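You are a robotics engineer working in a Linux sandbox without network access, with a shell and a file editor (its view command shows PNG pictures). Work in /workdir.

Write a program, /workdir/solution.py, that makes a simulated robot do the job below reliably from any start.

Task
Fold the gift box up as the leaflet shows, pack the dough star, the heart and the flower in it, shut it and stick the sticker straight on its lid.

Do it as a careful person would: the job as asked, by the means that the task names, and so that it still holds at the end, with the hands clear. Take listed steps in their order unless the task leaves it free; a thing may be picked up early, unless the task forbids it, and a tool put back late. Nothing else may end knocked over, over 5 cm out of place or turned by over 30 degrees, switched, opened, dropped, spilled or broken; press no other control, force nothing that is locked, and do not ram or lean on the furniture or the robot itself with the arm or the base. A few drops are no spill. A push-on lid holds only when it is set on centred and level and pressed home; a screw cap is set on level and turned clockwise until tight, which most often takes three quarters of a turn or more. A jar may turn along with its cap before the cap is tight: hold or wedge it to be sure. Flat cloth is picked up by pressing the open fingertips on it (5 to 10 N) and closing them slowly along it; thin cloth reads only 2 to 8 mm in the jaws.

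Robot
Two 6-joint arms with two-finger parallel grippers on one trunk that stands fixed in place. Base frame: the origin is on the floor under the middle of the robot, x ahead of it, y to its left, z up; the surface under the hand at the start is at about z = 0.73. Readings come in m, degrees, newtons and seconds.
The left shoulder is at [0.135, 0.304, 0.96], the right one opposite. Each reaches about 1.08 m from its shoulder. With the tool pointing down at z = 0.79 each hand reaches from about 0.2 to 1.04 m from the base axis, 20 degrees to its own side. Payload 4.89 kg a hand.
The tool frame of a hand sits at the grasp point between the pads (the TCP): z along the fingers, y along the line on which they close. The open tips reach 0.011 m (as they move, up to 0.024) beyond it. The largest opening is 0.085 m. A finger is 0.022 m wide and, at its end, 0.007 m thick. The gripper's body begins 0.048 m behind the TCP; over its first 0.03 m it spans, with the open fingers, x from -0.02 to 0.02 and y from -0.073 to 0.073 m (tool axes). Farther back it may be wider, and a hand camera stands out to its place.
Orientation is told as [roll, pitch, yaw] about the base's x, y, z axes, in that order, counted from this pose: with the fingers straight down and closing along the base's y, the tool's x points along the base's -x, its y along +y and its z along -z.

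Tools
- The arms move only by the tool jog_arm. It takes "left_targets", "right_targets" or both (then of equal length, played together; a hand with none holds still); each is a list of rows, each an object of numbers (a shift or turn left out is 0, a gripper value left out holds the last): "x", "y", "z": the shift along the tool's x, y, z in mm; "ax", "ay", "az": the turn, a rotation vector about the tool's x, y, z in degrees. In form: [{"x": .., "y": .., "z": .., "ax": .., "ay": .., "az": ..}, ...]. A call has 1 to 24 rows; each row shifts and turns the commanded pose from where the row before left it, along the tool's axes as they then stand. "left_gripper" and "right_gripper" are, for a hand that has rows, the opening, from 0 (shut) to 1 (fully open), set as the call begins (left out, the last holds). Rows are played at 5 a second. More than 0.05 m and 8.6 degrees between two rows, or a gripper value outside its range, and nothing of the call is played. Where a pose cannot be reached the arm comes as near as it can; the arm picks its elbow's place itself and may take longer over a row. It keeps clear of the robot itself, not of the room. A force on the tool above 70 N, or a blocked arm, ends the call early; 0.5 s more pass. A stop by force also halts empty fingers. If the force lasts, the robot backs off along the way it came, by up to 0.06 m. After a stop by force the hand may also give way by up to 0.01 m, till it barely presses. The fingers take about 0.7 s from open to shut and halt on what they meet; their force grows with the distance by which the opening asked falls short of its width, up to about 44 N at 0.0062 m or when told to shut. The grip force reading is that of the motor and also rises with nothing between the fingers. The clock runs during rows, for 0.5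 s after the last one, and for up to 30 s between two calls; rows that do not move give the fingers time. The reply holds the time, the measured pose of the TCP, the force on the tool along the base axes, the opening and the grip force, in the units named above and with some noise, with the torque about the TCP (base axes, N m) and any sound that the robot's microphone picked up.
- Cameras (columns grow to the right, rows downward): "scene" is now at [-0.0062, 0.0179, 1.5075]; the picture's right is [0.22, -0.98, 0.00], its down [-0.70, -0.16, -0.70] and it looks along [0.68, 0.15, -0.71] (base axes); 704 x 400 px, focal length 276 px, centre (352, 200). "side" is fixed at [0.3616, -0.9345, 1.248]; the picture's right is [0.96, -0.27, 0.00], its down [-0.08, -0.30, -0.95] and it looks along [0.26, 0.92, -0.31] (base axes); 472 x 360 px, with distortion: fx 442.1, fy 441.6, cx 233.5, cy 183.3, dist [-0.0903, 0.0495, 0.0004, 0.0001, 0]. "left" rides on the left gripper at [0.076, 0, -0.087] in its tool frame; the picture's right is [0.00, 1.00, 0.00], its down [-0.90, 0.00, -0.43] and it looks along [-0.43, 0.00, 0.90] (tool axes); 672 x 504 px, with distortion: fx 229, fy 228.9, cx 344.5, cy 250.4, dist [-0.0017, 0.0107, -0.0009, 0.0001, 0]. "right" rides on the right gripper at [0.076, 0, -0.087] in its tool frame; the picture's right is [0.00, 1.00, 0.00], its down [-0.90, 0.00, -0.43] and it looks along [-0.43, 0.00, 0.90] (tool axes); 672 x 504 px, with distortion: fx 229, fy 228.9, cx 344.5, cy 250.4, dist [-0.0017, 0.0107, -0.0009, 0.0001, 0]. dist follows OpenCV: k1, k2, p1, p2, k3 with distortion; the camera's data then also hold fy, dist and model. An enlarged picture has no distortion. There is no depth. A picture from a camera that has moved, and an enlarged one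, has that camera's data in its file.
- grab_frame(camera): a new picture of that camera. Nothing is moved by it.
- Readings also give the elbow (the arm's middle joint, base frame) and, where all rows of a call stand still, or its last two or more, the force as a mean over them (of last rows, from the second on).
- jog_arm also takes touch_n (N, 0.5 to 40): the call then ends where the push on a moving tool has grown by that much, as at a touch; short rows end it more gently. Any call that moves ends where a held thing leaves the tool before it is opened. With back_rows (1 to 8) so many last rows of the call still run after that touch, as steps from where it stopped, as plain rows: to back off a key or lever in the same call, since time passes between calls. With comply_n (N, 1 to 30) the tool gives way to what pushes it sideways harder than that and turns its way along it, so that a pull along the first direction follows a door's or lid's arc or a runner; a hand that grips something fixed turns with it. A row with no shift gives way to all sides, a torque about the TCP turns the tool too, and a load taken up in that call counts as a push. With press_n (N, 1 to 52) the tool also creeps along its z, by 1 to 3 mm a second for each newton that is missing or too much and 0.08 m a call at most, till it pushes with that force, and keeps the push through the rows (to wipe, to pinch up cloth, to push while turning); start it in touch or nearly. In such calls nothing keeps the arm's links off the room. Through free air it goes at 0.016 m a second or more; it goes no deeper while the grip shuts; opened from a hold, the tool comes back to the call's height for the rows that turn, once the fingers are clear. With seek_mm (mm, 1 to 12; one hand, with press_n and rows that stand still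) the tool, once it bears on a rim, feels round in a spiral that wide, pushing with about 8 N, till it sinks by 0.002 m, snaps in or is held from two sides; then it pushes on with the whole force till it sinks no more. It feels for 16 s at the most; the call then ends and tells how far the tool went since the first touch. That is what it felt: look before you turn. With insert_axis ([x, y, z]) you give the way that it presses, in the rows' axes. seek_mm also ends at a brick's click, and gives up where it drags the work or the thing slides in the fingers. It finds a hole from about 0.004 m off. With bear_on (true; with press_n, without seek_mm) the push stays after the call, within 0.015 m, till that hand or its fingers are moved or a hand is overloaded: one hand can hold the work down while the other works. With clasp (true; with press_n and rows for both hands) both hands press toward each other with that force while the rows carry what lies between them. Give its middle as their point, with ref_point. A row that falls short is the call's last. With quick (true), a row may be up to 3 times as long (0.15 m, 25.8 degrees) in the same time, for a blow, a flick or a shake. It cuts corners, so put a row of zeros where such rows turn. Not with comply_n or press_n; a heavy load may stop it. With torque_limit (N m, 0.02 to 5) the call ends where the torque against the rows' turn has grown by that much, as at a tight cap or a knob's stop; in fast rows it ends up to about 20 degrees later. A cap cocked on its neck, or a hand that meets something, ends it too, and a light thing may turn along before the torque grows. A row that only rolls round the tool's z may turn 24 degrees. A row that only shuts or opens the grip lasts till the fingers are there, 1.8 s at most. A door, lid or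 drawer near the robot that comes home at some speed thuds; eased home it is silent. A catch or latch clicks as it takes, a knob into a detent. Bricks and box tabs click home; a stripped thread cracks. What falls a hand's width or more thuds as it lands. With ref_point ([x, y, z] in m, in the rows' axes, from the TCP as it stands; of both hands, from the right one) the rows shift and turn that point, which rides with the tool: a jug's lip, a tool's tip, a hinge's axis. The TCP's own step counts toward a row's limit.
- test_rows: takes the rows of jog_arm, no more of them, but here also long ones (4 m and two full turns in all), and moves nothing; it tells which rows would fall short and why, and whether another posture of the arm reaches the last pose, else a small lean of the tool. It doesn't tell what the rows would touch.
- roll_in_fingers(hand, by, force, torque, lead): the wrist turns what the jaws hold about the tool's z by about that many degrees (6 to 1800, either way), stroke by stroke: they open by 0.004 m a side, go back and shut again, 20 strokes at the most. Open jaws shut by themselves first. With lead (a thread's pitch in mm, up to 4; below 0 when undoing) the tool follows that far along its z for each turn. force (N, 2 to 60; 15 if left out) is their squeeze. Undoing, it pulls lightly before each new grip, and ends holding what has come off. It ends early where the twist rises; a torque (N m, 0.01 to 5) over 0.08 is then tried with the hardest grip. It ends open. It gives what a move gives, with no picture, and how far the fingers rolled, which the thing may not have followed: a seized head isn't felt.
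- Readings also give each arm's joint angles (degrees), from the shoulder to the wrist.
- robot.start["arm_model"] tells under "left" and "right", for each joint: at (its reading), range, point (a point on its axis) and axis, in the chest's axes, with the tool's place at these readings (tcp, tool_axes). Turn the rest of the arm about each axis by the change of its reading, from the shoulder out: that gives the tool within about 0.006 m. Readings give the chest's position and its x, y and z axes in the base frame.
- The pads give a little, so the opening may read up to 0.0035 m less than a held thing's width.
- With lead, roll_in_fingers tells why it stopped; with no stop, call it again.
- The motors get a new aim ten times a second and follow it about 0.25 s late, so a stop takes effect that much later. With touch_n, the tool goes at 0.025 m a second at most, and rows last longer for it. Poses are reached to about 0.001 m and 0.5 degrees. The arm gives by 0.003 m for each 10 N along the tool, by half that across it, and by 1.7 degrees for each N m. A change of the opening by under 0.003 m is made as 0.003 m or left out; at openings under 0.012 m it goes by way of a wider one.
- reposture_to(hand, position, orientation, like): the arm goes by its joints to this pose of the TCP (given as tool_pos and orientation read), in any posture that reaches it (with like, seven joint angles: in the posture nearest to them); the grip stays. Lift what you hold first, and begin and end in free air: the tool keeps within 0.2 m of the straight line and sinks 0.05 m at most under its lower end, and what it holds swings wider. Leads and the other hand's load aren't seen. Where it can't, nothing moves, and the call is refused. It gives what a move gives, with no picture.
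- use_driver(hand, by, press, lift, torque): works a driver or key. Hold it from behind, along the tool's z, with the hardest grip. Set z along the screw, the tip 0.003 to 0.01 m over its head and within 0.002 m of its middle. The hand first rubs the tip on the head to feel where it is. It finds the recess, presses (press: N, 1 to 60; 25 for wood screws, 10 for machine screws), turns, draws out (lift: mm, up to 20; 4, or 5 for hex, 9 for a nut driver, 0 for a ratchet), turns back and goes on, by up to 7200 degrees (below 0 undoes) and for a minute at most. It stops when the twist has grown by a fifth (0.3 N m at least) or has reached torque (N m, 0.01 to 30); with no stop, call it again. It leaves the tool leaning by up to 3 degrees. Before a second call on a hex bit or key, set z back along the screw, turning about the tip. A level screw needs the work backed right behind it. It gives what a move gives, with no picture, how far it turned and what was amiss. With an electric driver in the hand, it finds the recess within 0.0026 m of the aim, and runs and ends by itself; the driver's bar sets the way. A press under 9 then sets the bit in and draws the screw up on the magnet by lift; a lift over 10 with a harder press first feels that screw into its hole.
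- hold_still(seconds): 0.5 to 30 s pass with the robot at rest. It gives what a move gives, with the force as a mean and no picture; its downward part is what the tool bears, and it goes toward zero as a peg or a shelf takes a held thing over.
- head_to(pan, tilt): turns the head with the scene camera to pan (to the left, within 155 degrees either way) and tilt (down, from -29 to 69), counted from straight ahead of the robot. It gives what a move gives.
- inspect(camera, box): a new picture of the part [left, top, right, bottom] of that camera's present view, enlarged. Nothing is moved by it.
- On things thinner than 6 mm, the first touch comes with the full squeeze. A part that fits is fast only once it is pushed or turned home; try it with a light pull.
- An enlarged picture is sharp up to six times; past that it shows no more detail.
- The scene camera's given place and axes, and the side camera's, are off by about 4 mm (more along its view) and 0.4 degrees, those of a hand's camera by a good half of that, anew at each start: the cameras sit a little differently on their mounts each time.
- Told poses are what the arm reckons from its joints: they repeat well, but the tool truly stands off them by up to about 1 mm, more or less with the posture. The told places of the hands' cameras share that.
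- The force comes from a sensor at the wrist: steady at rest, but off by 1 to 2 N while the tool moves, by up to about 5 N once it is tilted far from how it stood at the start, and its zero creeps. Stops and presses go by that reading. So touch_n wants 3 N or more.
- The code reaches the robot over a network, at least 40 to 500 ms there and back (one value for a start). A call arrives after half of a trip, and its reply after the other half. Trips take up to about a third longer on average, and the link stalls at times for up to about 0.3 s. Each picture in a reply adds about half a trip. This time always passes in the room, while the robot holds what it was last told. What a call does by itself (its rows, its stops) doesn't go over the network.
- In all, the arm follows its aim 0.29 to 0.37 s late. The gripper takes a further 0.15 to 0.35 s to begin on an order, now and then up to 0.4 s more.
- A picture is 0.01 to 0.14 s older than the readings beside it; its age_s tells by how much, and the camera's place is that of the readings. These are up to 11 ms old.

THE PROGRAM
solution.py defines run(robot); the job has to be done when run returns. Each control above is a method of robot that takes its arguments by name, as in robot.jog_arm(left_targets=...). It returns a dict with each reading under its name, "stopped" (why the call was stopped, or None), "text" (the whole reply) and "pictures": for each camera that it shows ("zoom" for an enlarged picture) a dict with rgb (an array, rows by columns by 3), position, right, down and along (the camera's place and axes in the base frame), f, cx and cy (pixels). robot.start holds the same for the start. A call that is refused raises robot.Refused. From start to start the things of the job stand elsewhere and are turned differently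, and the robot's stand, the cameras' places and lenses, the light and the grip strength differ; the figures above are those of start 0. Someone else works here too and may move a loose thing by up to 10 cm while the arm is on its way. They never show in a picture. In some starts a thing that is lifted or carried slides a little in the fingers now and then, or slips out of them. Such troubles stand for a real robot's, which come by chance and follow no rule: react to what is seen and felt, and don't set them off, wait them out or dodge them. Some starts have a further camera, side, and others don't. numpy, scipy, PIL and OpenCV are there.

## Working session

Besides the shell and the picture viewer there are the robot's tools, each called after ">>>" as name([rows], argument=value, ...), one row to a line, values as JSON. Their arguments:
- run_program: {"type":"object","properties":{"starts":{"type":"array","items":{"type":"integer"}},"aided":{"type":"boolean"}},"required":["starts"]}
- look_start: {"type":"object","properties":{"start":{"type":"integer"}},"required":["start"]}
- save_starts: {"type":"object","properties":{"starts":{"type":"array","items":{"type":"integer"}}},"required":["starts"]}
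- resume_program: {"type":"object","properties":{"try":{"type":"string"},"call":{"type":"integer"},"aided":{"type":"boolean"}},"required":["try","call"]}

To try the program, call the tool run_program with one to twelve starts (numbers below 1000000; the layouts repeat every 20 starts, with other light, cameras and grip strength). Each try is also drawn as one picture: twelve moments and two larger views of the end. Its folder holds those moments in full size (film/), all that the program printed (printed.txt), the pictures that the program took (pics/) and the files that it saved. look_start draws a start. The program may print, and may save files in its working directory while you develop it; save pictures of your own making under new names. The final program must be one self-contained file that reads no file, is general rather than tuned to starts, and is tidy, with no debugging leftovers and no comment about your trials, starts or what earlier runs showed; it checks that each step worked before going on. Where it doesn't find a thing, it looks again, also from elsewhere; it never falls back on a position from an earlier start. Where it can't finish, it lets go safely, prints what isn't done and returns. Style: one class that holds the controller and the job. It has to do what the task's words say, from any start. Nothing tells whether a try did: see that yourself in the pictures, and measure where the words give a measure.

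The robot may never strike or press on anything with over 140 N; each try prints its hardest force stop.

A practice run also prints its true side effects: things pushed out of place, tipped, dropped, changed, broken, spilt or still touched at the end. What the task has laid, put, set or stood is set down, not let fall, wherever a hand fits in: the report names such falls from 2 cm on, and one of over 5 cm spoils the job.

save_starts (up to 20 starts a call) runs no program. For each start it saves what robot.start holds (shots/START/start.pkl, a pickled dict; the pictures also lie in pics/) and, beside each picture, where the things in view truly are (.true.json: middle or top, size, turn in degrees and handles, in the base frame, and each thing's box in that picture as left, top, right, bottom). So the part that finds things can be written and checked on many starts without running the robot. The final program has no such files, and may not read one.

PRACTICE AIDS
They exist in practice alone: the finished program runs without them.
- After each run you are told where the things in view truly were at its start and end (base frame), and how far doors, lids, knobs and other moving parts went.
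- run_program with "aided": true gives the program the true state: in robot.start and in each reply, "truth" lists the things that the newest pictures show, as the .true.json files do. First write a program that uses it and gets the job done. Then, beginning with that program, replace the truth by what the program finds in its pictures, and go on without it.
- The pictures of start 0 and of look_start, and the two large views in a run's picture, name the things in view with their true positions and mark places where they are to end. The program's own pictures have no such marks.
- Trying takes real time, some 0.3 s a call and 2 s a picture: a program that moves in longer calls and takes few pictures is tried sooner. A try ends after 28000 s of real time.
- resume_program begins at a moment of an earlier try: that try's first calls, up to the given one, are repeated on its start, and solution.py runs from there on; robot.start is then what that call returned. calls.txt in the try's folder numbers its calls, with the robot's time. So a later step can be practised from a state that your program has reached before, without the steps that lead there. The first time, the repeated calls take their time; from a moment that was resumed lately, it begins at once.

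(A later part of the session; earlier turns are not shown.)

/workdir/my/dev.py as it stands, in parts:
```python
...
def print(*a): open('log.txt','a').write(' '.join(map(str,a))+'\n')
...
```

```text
truly, at the end (base frame, m): gift box middle [0.637, 0.048, 0.731], turned -89.0 degrees; dough star middle [0.662, 0.097, 0.742], turned 73.0 degrees; gift box inside top [0.641, 0.048, 0.733], turned -89.0 degrees; heart middle [0.621, 0.056, 0.742], turned 90.0 degrees; flower middle [0.661, 0.029, 0.742], turned -59.0 degrees; sticker middle [0.637, 0.029, 0.786], turned -89.0 degrees; dough bead middle [0.68, 0.65, 0.748], turned 90.0 degrees; leg piece middle [0.679, 0.549, 0.735], turned 25.0 degrees; yellow two-by-three brick middle [0.679, -0.497, 0.742], turned 90.0 degrees; black round brick middle [0.668, -0.439, 0.742], turned 90.0 degrees; dough bead middle [0.67, 0.74, 0.748], turned 90.0 degrees; black round brick middle [0.667, -0.387, 0.742], turned -92.0 degrees; dough bead middle [0.76, 0.535, 0.748], turned 90.0 degrees; white two-by-two brick middle [0.743, -0.491, 0.742], turned 90.0 degrees; yellow two-by-four brick middle [0.743, -0.415, 0.742], turned -92.0 degrees
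truly, parts that move: gift box right front ear turns from 90 (shut) to 0 (open) degrees: -0 at the start, -9.3 to 161.8 on the way, 89.5 at the end; gift box right wall top turns from 90 (shut) to 0 (open) degrees: 0 at the start, -0.2 to 98.7 on the way, 83.6 at the end; gift box right inner wall turns from 90 (shut) to 0 (open) degrees: 0 at the start, 0 to 108.5 on the way, 95.6 at the end; gift box right outer wall turns from 90 (shut) to 0 (open) degrees: -0 at the start, -0.2 to 90.5 on the way, 89.5 at the end; gift box left front ear turns from 90 (shut) to 0 (open) degrees: -0 at the start, -9.3 to 163.9 on the way, 89.5 at the end; gift box right back ear turns from 90 (shut) to 0 (open) degrees: 0 at the start, -27.8 to 164.6 on the way, 89.5 at the end; gift box front wall turns from 90 (shut) to 0 (open) degrees: 0 at the start, 0 to 139.2 on the way, 89.5 at the end; gift box left inner wall turns from 90 (shut) to 0 (open) degrees: 0 at the start, 0 to 110 on the way, 96.2 at the end
The box is folded, packed, shut and labelled.

start 91: the program ran to its end; ended at 766 s after 389 calls; force stops 0; side effects: none; picture: runs/095_start91/film.png
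truly, at the start (base frame, m): gift box middle [0.529, 0.006, 0.731], turned -147.0 degrees; dough star middle [0.695, 0.384, 0.739], turned -159.0 degrees; gift box inside top [0.531, 0.003, 0.733], turned -147.0 degrees; heart middle [0.437, 0.209, 0.739], turned -143.0 degrees; flower middle [0.577, 0.302, 0.739], turned 152.0 degrees; sticker middle [0.535, -0.294, 0.805], turned -125.0 degrees; dough bead middle [0.56, 0.485, 0.748], turned 90.0 degrees; tail knob middle [0.66, 0.485, 0.747], turned -90.0 degrees; leg piece middle [0.479, 0.499, 0.735], turned 25.0 degrees; gift box right lid wing middle [0.538, -0.187, 0.731], turned to 0.0 degrees (shut 90.0, open 0.0); gift box right back ear middle [0.482, -0.123, 0.731], turned to 0.0 degrees (shut 90.0, open 0.0); dough bead middle [0.48, 0.6, 0.748], turned 90.0 degrees; gift box lid middle [0.619, -0.134, 0.731], turned to -0.0 degrees (shut 90.0, open 0.0); gift box back wall middle [0.575, -0.065, 0.731], turned to -0.0 degrees (shut 90.0, open 0.0); sticker feeder middle [0.585, -0.328, 0.767], turned -125.0 degrees; gift box tuck flap middle [0.662, -0.2, 0.731], turned to -0.0 degrees (shut 90.0, open 0.0)
truly, at the end (base frame, m): gift box middle [0.435, -0.02, 0.731], turned -93.0 degrees; dough star middle [0.464, 0.02, 0.742], turned -163.0 degrees; gift box inside top [0.439, -0.02, 0.733], turned -93.0 degrees; heart middle [0.408, -0.014, 0.742], turned -94.0 degrees; flower middle [0.451, -0.043, 0.742], turned 177.0 degrees; sticker middle [0.433, -0.038, 0.786], turned -94.0 degrees; dough bead middle [0.48, 0.6, 0.748], turned 90.0 degrees; yellow two-by-three brick middle [0.479, -0.547, 0.742], turned 90.0 degrees; white two-by-two brick middle [0.543, -0.541, 0.742], turned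 90.0 degrees; black round brick middle [0.468, -0.489, 0.742], turned 90.0 degrees; dough bead middle [0.47, 0.69, 0.748], turned 90.0 degrees; leg piece middle [0.479, 0.499, 0.735], turned 25.0 degrees; dough bead middle [0.56, 0.485, 0.748], turned 90.0 degrees; yellow two-by-four brick middle [0.543, -0.465, 0.742], turned -92.0 degrees; red two-by-three brick middle [0.604, -0.516, 0.742], turned 90.0 degrees; black round brick middle [0.467, -0.437, 0.742], turned -92.0 degrees
truly, parts that move: gift box right lid wing turns from 90 (shut) to 0 (open) degrees: 0 at the start, 0 to 157.3 on the way, 88.9 at the end; gift box right back ear turns from 90 (shut) to 0 (open) degrees: 0 at the start, -27.8 to 163 on the way, 89.5 at the end; gift box lid turns from 90 (shut) to 0 (open) degrees: -0 at the start, -3.3 to 91.5 on the way, 91.5 at the end; gift box back wall turns from 90 (shut) to 0 (open) degrees: -0 at the start, -0 to 147.9 on the way, 90.9 at the end; gift box tuck flap turns from 90 (shut) to 0 (open) degrees: -0 at the start, -0 to 122.7 on the way, 88 at the end; gift box front wall turns from 90 (shut) to 0 (open) degrees: 0 at the start, 0 to 141.1 on the way, 89.4 at the end; gift box left outer wall turns from 90 (shut) to 0 (open) degrees: -0 at the start, -0.1 to 90.5 on the way, 89.5 at the end; gift box left front ear turns from 90 (shut) to 0 (open) degrees: -0 at the start, -13.2 to 164.2 on the way, 89.5 at the end
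The box is folded, packed, shut and labelled.

start 92: the program ran to its end; ended at 896 s after 427 calls; force stops 0; side effects: none; picture: runs/095_start92/film.png
truly, at the start (base frame, m): gift box middle [0.632, -0.092, 0.731], turned 54.0 degrees; dough star middle [0.821, 0.26, 0.739], turned 106.0 degrees; gift box inside top [0.628, -0.09, 0.733], turned 54.0 degrees; heart middle [0.667, 0.266, 0.739], turned -159.0 degrees; flower middle [0.598, 0.192, 0.739], turned 103.0 degrees; sticker middle [0.622, -0.387, 0.805], turned -59.0 degrees; sticker feeder middle [0.673, -0.356, 0.767], turned -59.0 degrees; gift box left front ear middle [0.633, -0.229, 0.731], turned to -0.0 degrees (shut 90.0, open 0.0); dough bead middle [0.66, 0.435, 0.748], turned 90.0 degrees; gift box front wall middle [0.699, -0.142, 0.731], turned to 0.0 degrees (shut 90.0, open 0.0); gift box left outer wall middle [0.563, -0.185, 0.731], turned to -0.0 degrees (shut 90.0, open 0.0); leg piece middle [0.579, 0.449, 0.735], turned 25.0 degrees; gift box left wall top middle [0.544, -0.21, 0.731], turned to 0.0 degrees (shut 90.0, open 0.0); gift box left inner wall middle [0.526, -0.235, 0.731], turned to 0.0 degrees (shut 90.0, open 0.0); tail knob middle [0.76, 0.435, 0.747], turned -90.0 degrees; gift box left back ear middle [0.5, -0.131, 0.731], turned to 0.0 degrees (shut 90.0, open 0.0)
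truly, at the end (base frame, m): gift box middle [0.529, -0.039, 0.731], turned -92.0 degrees; dough star middle [0.555, 0.009, 0.742], turned 67.0 degrees; gift box inside top [0.533, -0.039, 0.733], turned -92.0 degrees; heart middle [0.506, -0.033, 0.742], turned -93.0 degrees; flower middle [0.553, -0.06, 0.742], turned 120.0 degrees; sticker middle [0.53, -0.061, 0.786], turned -93.0 degrees; dough bead middle [0.58, 0.55, 0.748], turned 90.0 degrees; dough bead middle [0.57, 0.64, 0.748], turned 90.0 degrees; black round brick middle [0.568, -0.539, 0.742], turned 90.0 degrees; yellow two-by-three brick middle [0.579, -0.597, 0.742], turned 90.0 degrees; black round brick middle [0.567, -0.487, 0.742], turned -92.0 degrees; white two-by-two brick middle [0.643, -0.591, 0.742], turned 90.0 degrees; yellow two-by-four brick middle [0.643, -0.515, 0.742], turned -92.0 degrees; leg piece middle [0.579, 0.449, 0.735], turned 25.0 degrees; leg piece middle [0.579, 0.742, 0.735], turned -20.0 degrees; dough bead middle [0.66, 0.435, 0.748], turned 90.0 degrees
truly, parts that move: gift box left front ear turns from 90 (shut) to 0 (open) degrees: -0 at the start, -9.9 to 165.4 on the way, 89.5 at the end; gift box front wall turns from 90 (shut) to 0 (open) degrees: 0 at the start, 0 to 139.5 on the way, 89.4 at the end; gift box left outer wall turns from 90 (shut) to 0 (open) degrees: -0 at the start, -0 to 90.5 on the way, 89.5 at the end; gift box left wall top turns from 90 (shut) to 0 (open) degrees: 0 at the start, -0.1 to 99.1 on the way, 82.2 at the end; gift box left inner wall turns from 90 (shut) to 0 (open) degrees: 0 at the start, 0 to 110.1 on the way, 97 at the end; gift box left back ear turns from 90 (shut) to 0 (open) degrees: 0 at the start, -46.5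 to 163.6 on the way, 89.5 at the end; gift box right lid wing turns from 90 (shut) to 0 (open) degrees: 0 at the start, 0 to 157.8 on the way, 88.9 at the end; gift box lid turns from 90 (shut) to 0 (open) degrees: -0 at the start, -3.8 to 91.5 on the way, 91.5 at the end
The box is folded, packed, shut and labelled.
```

```bash
cd /workdir; cmp solution.py my/final_v3.py && echo same; ls runs/095_start54/film; python3 - <<'E'
import cv2,numpy as np,glob
im=cv2.imread('runs/095_start54/film.png'); print(im.shape)
E
python3 - <<'E'
import glob
for d in sorted(glob.glob('/workdir/runs/095_*')):
    L=[l.split() for l in open(d+'/calls.txt')]
    t=[float(l[1]) for l in L]; n=[l[3] for l in L]; out=[]; i=1
    while i<len(n)-3:
        if n[i:i+3]==['hold_still']*3:
            j=i-1
            while n[j]=='jog_arm': j-=1
            if n[j]=='grab_frame': out.append(' | '); k=j+3
            else: k=j+1
            if n[j]!='inspect': out.append('.' if i-k==2 else 'E')
            i+=3
        else: i+=1
    print(d[-7:],''.join(out))
E
head -50 runs/095_start62/calls.txt | awk '{printf "%s:%s%s ",$1,$2,substr($4,1,1)}'
```

```text
same
00_0s.png
01_25s.png
02_60s.png
03_90s.png
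04_135s.png
05_211s.png
06_294s.png
07_415s.png
08_534s.png
09_623s.png
10_729s.png
11_823s.png
(1000, 1280, 3)
start54  | . | ..... | ....
start55  | . | .... | ....
start56  | . | ... | ....
start59  | . | .... | ..
start60  | E | ....E. | ...E.
start61  | . | .... | ....
start62  | . | .... | ....
start63  | . | ... | ....
start65  | . | .... | ... | .....
start70  | . | .... | ....
start91  | . | ... | ....
start92  | . | .... | ...E...
1:4.6j 2:4.9g 3:5.5i 4:6.3g 5:6.6i 6:11.6j 7:13.7j 8:15.6j 9:22.6j 10:27.5j 11:27.8g 12:28.4i 13:29.0g 14:29.5i 15:34.2j 16:36.2j 17:38.1j 18:47.2j 19:51.8j 20:52.1g 21:52.7i 22:53.3g 23:53.8i 24:58.7j 25:60.8j 26:62.7j 27:69.9j 28:74.8j 29:75.0g 30:75.6i 31:76.2g 32:76.6i 33:81.8j 34:83.9j 35:85.8j 36:95.6j 37:100.9j 38:101.2g 39:101.8i 40:102.5g 41:102.8i 42:107.4j 43:109.5j 44:111.3j 45:113.5j 46:118.0j 47:118.2g 48:118.8i 49:119.4g 50:119.9i 
```

```bash
cd /workdir && cmp solution.py my/final_v3.py && echo same && ls -d runs/095_* && ls runs/095_start54 runs/095_start54/film && wc -l solution.py
```

```text
same
runs/095_start54
runs/095_start55
runs/095_start56
runs/095_start59
runs/095_start60
runs/095_start61
runs/095_start62
runs/095_start63
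runs/095_start65
runs/095_start70
runs/095_start91
runs/095_start92
runs/095_start54:
calls.txt
film
film.png
pics
printed.txt
solution.py

runs/095_start54/film:
00_0s.png
01_25s.png
02_60s.png
03_90s.png
04_135s.png
05_211s.png
06_294s.png
07_415s.png
08_534s.png
09_623s.png
10_729s.png
11_823s.png
1440 solution.py
```

View /workdir/runs/095_start62/film.png

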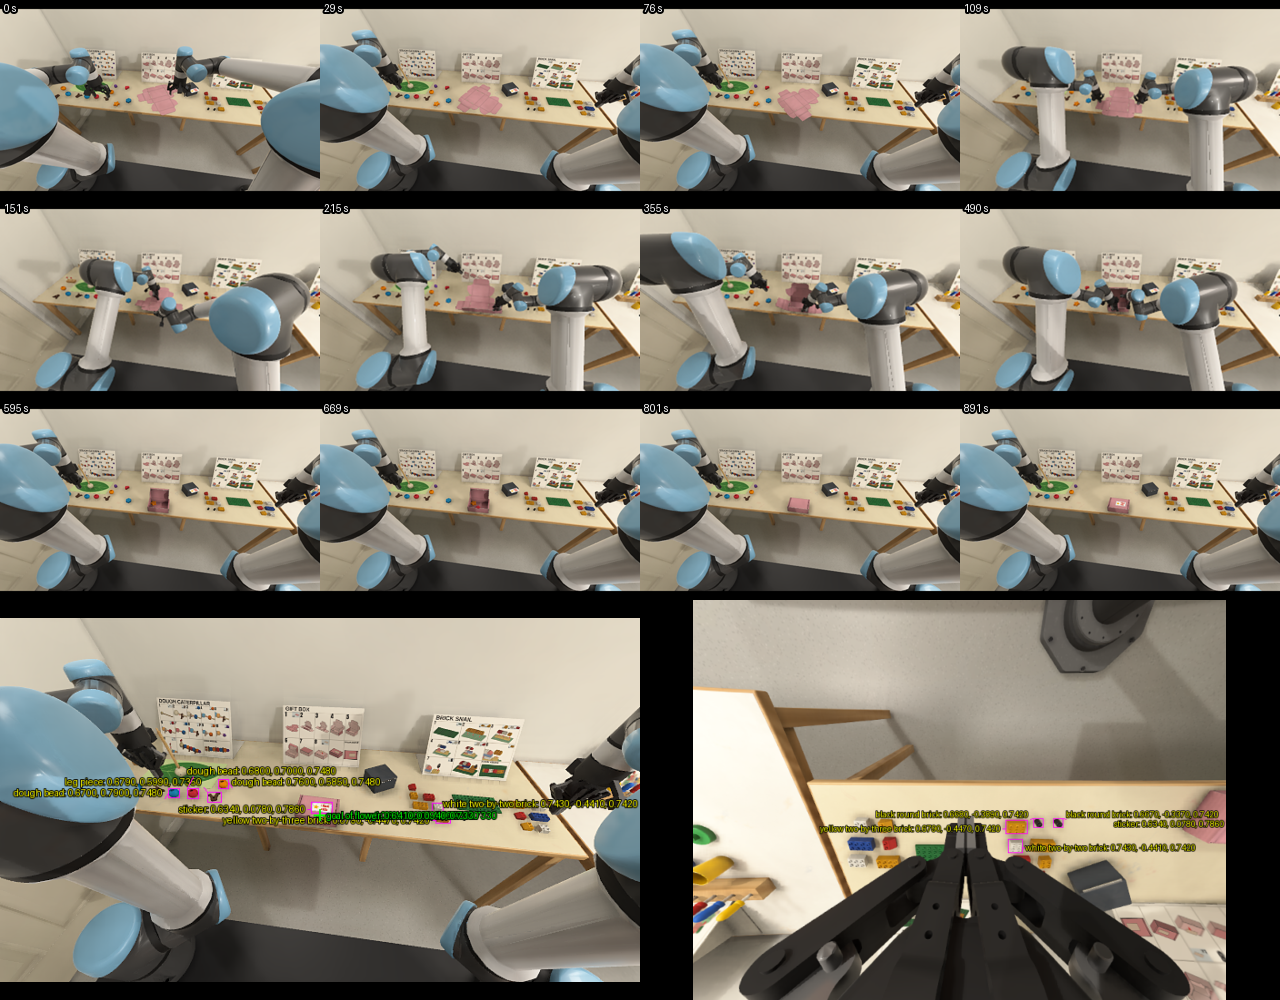

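```bash
cd /workdir && for d in runs/095_*; do echo "== $d"; cat $d/printed.txt | head -20; ls $d/pics | tail -3 | tr '\n' ' '; echo; done; sed -n 38,50p runs/095_start62/calls.txt | cut -c1-250
```

```text
== runs/095_start54
The box is folded, packed, shut and labelled.
390_zoom.png 410_zoom.json 410_zoom.png 
== runs/095_start55
The box is folded, packed, shut and labelled.
380_zoom.png 400_zoom.json 400_zoom.png 
== runs/095_start56
The box is folded, packed, shut and labelled.
388_zoom.png 408_zoom.json 408_zoom.png 
== runs/095_start59
The box is folded, packed, shut and labelled.
379_zoom.png 399_zoom.json 399_zoom.png 
== runs/095_start60
The box is folded, packed, shut and labelled.
404_zoom.png 424_zoom.json 424_zoom.png 
== runs/095_start61
The box is folded, packed, shut and labelled.
392_zoom.png 412_zoom.json 412_zoom.png 
== runs/095_start62
The box is folded, packed, shut and labelled.
419_zoom.png 438_zoom.json 438_zoom.png 
== runs/095_start63
The box is folded, packed, shut and labelled.
425_zoom.png 445_zoom.json 445_zoom.png 
== runs/095_start65
Letting go to look again: the flower has slipped out of the fingers.
The box is folded, packed, shut and labelled.
429_zoom.png 449_zoom.json 449_zoom.png 
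== runs/095_start70
The box is folded, packed, shut and labelled.
393_zoom.png 413_zoom.json 413_zoom.png 
== runs/095_start91
The box is folded, packed, shut and labelled.
409_zoom.png 428_zoom.json 428_zoom.png 
== runs/095_start92
The box is folded, packed, shut and labelled.
450_zoom.png 469_zoom.json 469_zoom.png 
38 101.2 s grab_frame
39 101.8 s inspect
40 102.5 s grab_frame
41 102.8 s inspect
42 107.4 s jog_arm
43 109.5 s jog_arm
44 111.3 s jog_arm
45 113.5 s jog_arm
46 118.0 s jog_arm
47 118.2 s grab_frame
48 118.8 s inspect
49 119.4 s grab_frame
50 119.9 s inspect
```

```bash
cd /workdir && python3 -c "
import glob, cv2, numpy as np
tiles=[]
for d in sorted(glob.glob('runs/095_*')):
    f=sorted(glob.glob(d+'/pics/*_zoom.png'))[-1]
    im=cv2.imread(f); h,w=im.shape[:2]
    s=min(400/w,300/h); im=cv2.resize(im,(int(w*s),int(h*s)),interpolation=cv2.INTER_AREA)
    t=np.zeros((300,400,3),np.uint8); t[:im.shape[0],:im.shape[1]]=im
    cv2.putText(t,d[-2:],(5,22),0,0.8,(0,0,255),2); tiles.append(t)
cv2.imwrite('my/end095.png',np.vstack([np.hstack(tiles[i:i+4]) for i in range(0,12,4)]))
"
grep -n -i -E "truth|open\(|pickle|imwrite|start [0-9]|trial|debug|TODO" solution.py | head; grep -n -E "^class |^def " solution.py
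```

```text
93:def vector(*values):
97:def cos_sin(degrees):
101:def turned(axis, degrees):
107:def wrapped(degrees):
111:def heading(rotation):
115:def outof(frame, points):
120:def into(frame, points):
124:def compose(frame, pose):
128:def relative(frame, pose):
132:def flat(outline, z=0.0):
136:def unit(direction):
140:def tool(right=0.0, back=0.0, closing=(-1, 0, 0)):
147:def crosswise(hand, outward, back=0.0):
152:def raised(pose, height):
156:def backed(pose, distance):
160:def twist(start, end):
164:def between(start, end, share):
168:def row_between(start, end):
173:def square(size):
177:def layers(outline, height):
182:class GiftBoxJob:
1439:def run(robot):
```

View /workdir/my/end095.png

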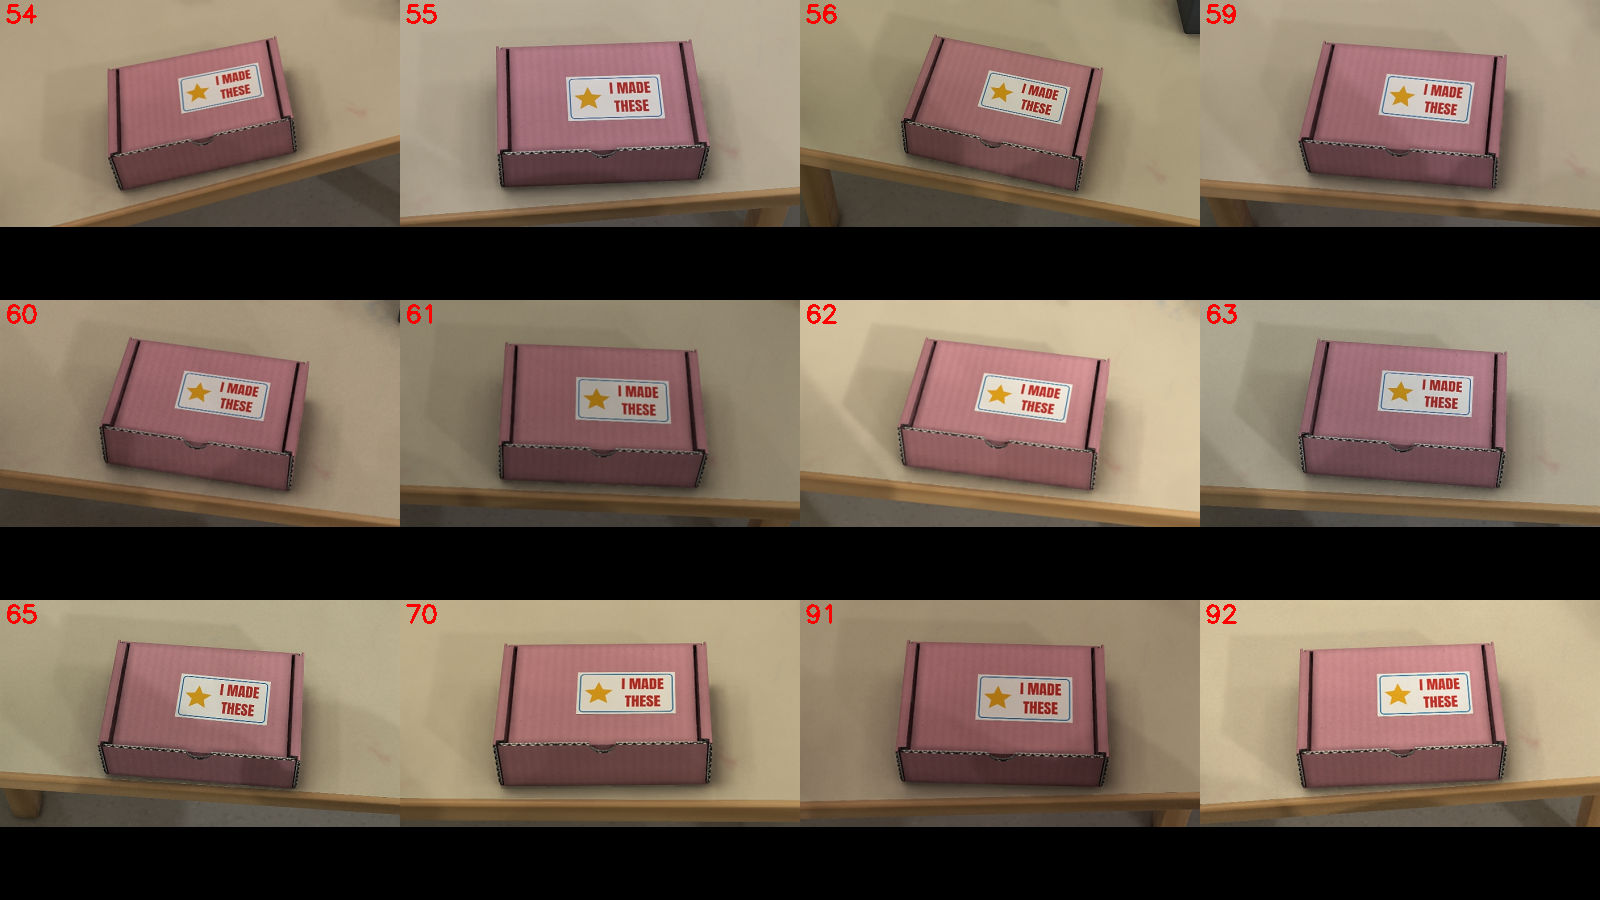

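```bash
cd /workdir; grep -n -i -E "STICKER|label" solution.py | head -40; ls my/*.png | grep -i -E "leaf|sheet|instr" ; ls *.png 2>/dev/null | head
```

```text
1:"""Fold a gift box from its flat blank, pack three dough shapes, shut it and stick the sticker on.
72:STICKER = [(-42, -23), (42, -23), (42, 23), (-42, 23)]
73:STICKER_SPOT = (18, 2, 57)      # on the shut lid, as the leaflet shows it
389:        """1 where a pixel is as black as the sticker's feeder."""
1275:    # ------------------------------------------------------------------ the sticker
1277:    def match_sticker(self, view, near, reach, turn):
1278:        """Look for the sticker's white paper and bright print, in the plane of a pose and within a reach and a turn of it."""
1284:        _, rough = self.match(view, likeness, near, [flat(STICKER)], range(-turn, turn + 1, 5), reach, 2)
1285:        return self.match(view, likeness, rough, [flat(STICKER)], np.arange(-5, 5.1, 0.5), 4, 0.8)
1287:    def find_sticker(self):
1289:            return self.match_sticker(view, (feeder[0] + (-55, 0, FEEDER_HEIGHT), self.frame[1]), 50, 60)
1291:        return self.search('sticker', self.darkness, layers(FEEDER, FEEDER_HEIGHT), range(0, 90, 15), on_feeder, 0.78)
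1293:    def peel_sticker(self):
1294:        """Pinch the edge that overhangs the feeder and lift the sticker off. Returns the hand's pose in its frame."""
1296:            return compose(sticker, (vector(0, y, z), turned('x', lean) @ rotation))
1298:        sticker = self.find_sticker()
1304:            raise RuntimeError('the sticker is out of reach')
1305:        self.arrive('right', compose(sticker, (vector(0, -10, 90), tool(0, -12))), opening=60)
1306:        quality, sticker = self.match_sticker(self.grab('right'), sticker, 20, 10)
1308:            raise RuntimeError('the sticker is no longer where it was')
1316:    def lay_sticker(self, hold):
1317:        """Measure how the sticker sits in the fingers, lay its far edge on the lid, pin it there and let go."""
1318:        def sticker(y, z, x=0):
1320:            return self.at(*(vector(x, y, z) + STICKER_SPOT + 11 * slope[:, 1]), slope)
1323:            return compose(sticker(y, z, x), hold)
1326:            return self.touching(vector(x, 9, z) + STICKER_SPOT, (0, 0, 1), tool(-25, 10), 0)
1332:        quality, seen = self.match_sticker(self.grab('left'), sticker(-3, 40, -20), 15, 20)
1334:            raise RuntimeError('the sticker is not in the fingers')
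1348:    def press_sticker(self, sticker):
1349:        """Dab the whole sticker down with the flat ends of the left fingers."""
1351:            return self.at(*outof(sticker, (x, y, z)), crosswise('left', 0))
1361:    def sticker_on_lid(self):
1362:        """The sticker's pose in the box frame; None if it does not lie on the lid."""
1363:        quality, pose = self.match_sticker(self.look_at_box(), self.at(*STICKER_SPOT, np.eye(3)), 25, 30)
1367:        """Peel the sticker off and lay it on the lid, again if it has clung to the fingers."""
1368:        hold = self.peel_sticker()
1370:            self.lay_sticker(hold)
1371:            sticker = self.sticker_on_lid()
1372:            if sticker:
1373:                return self.press_sticker(sticker)
```

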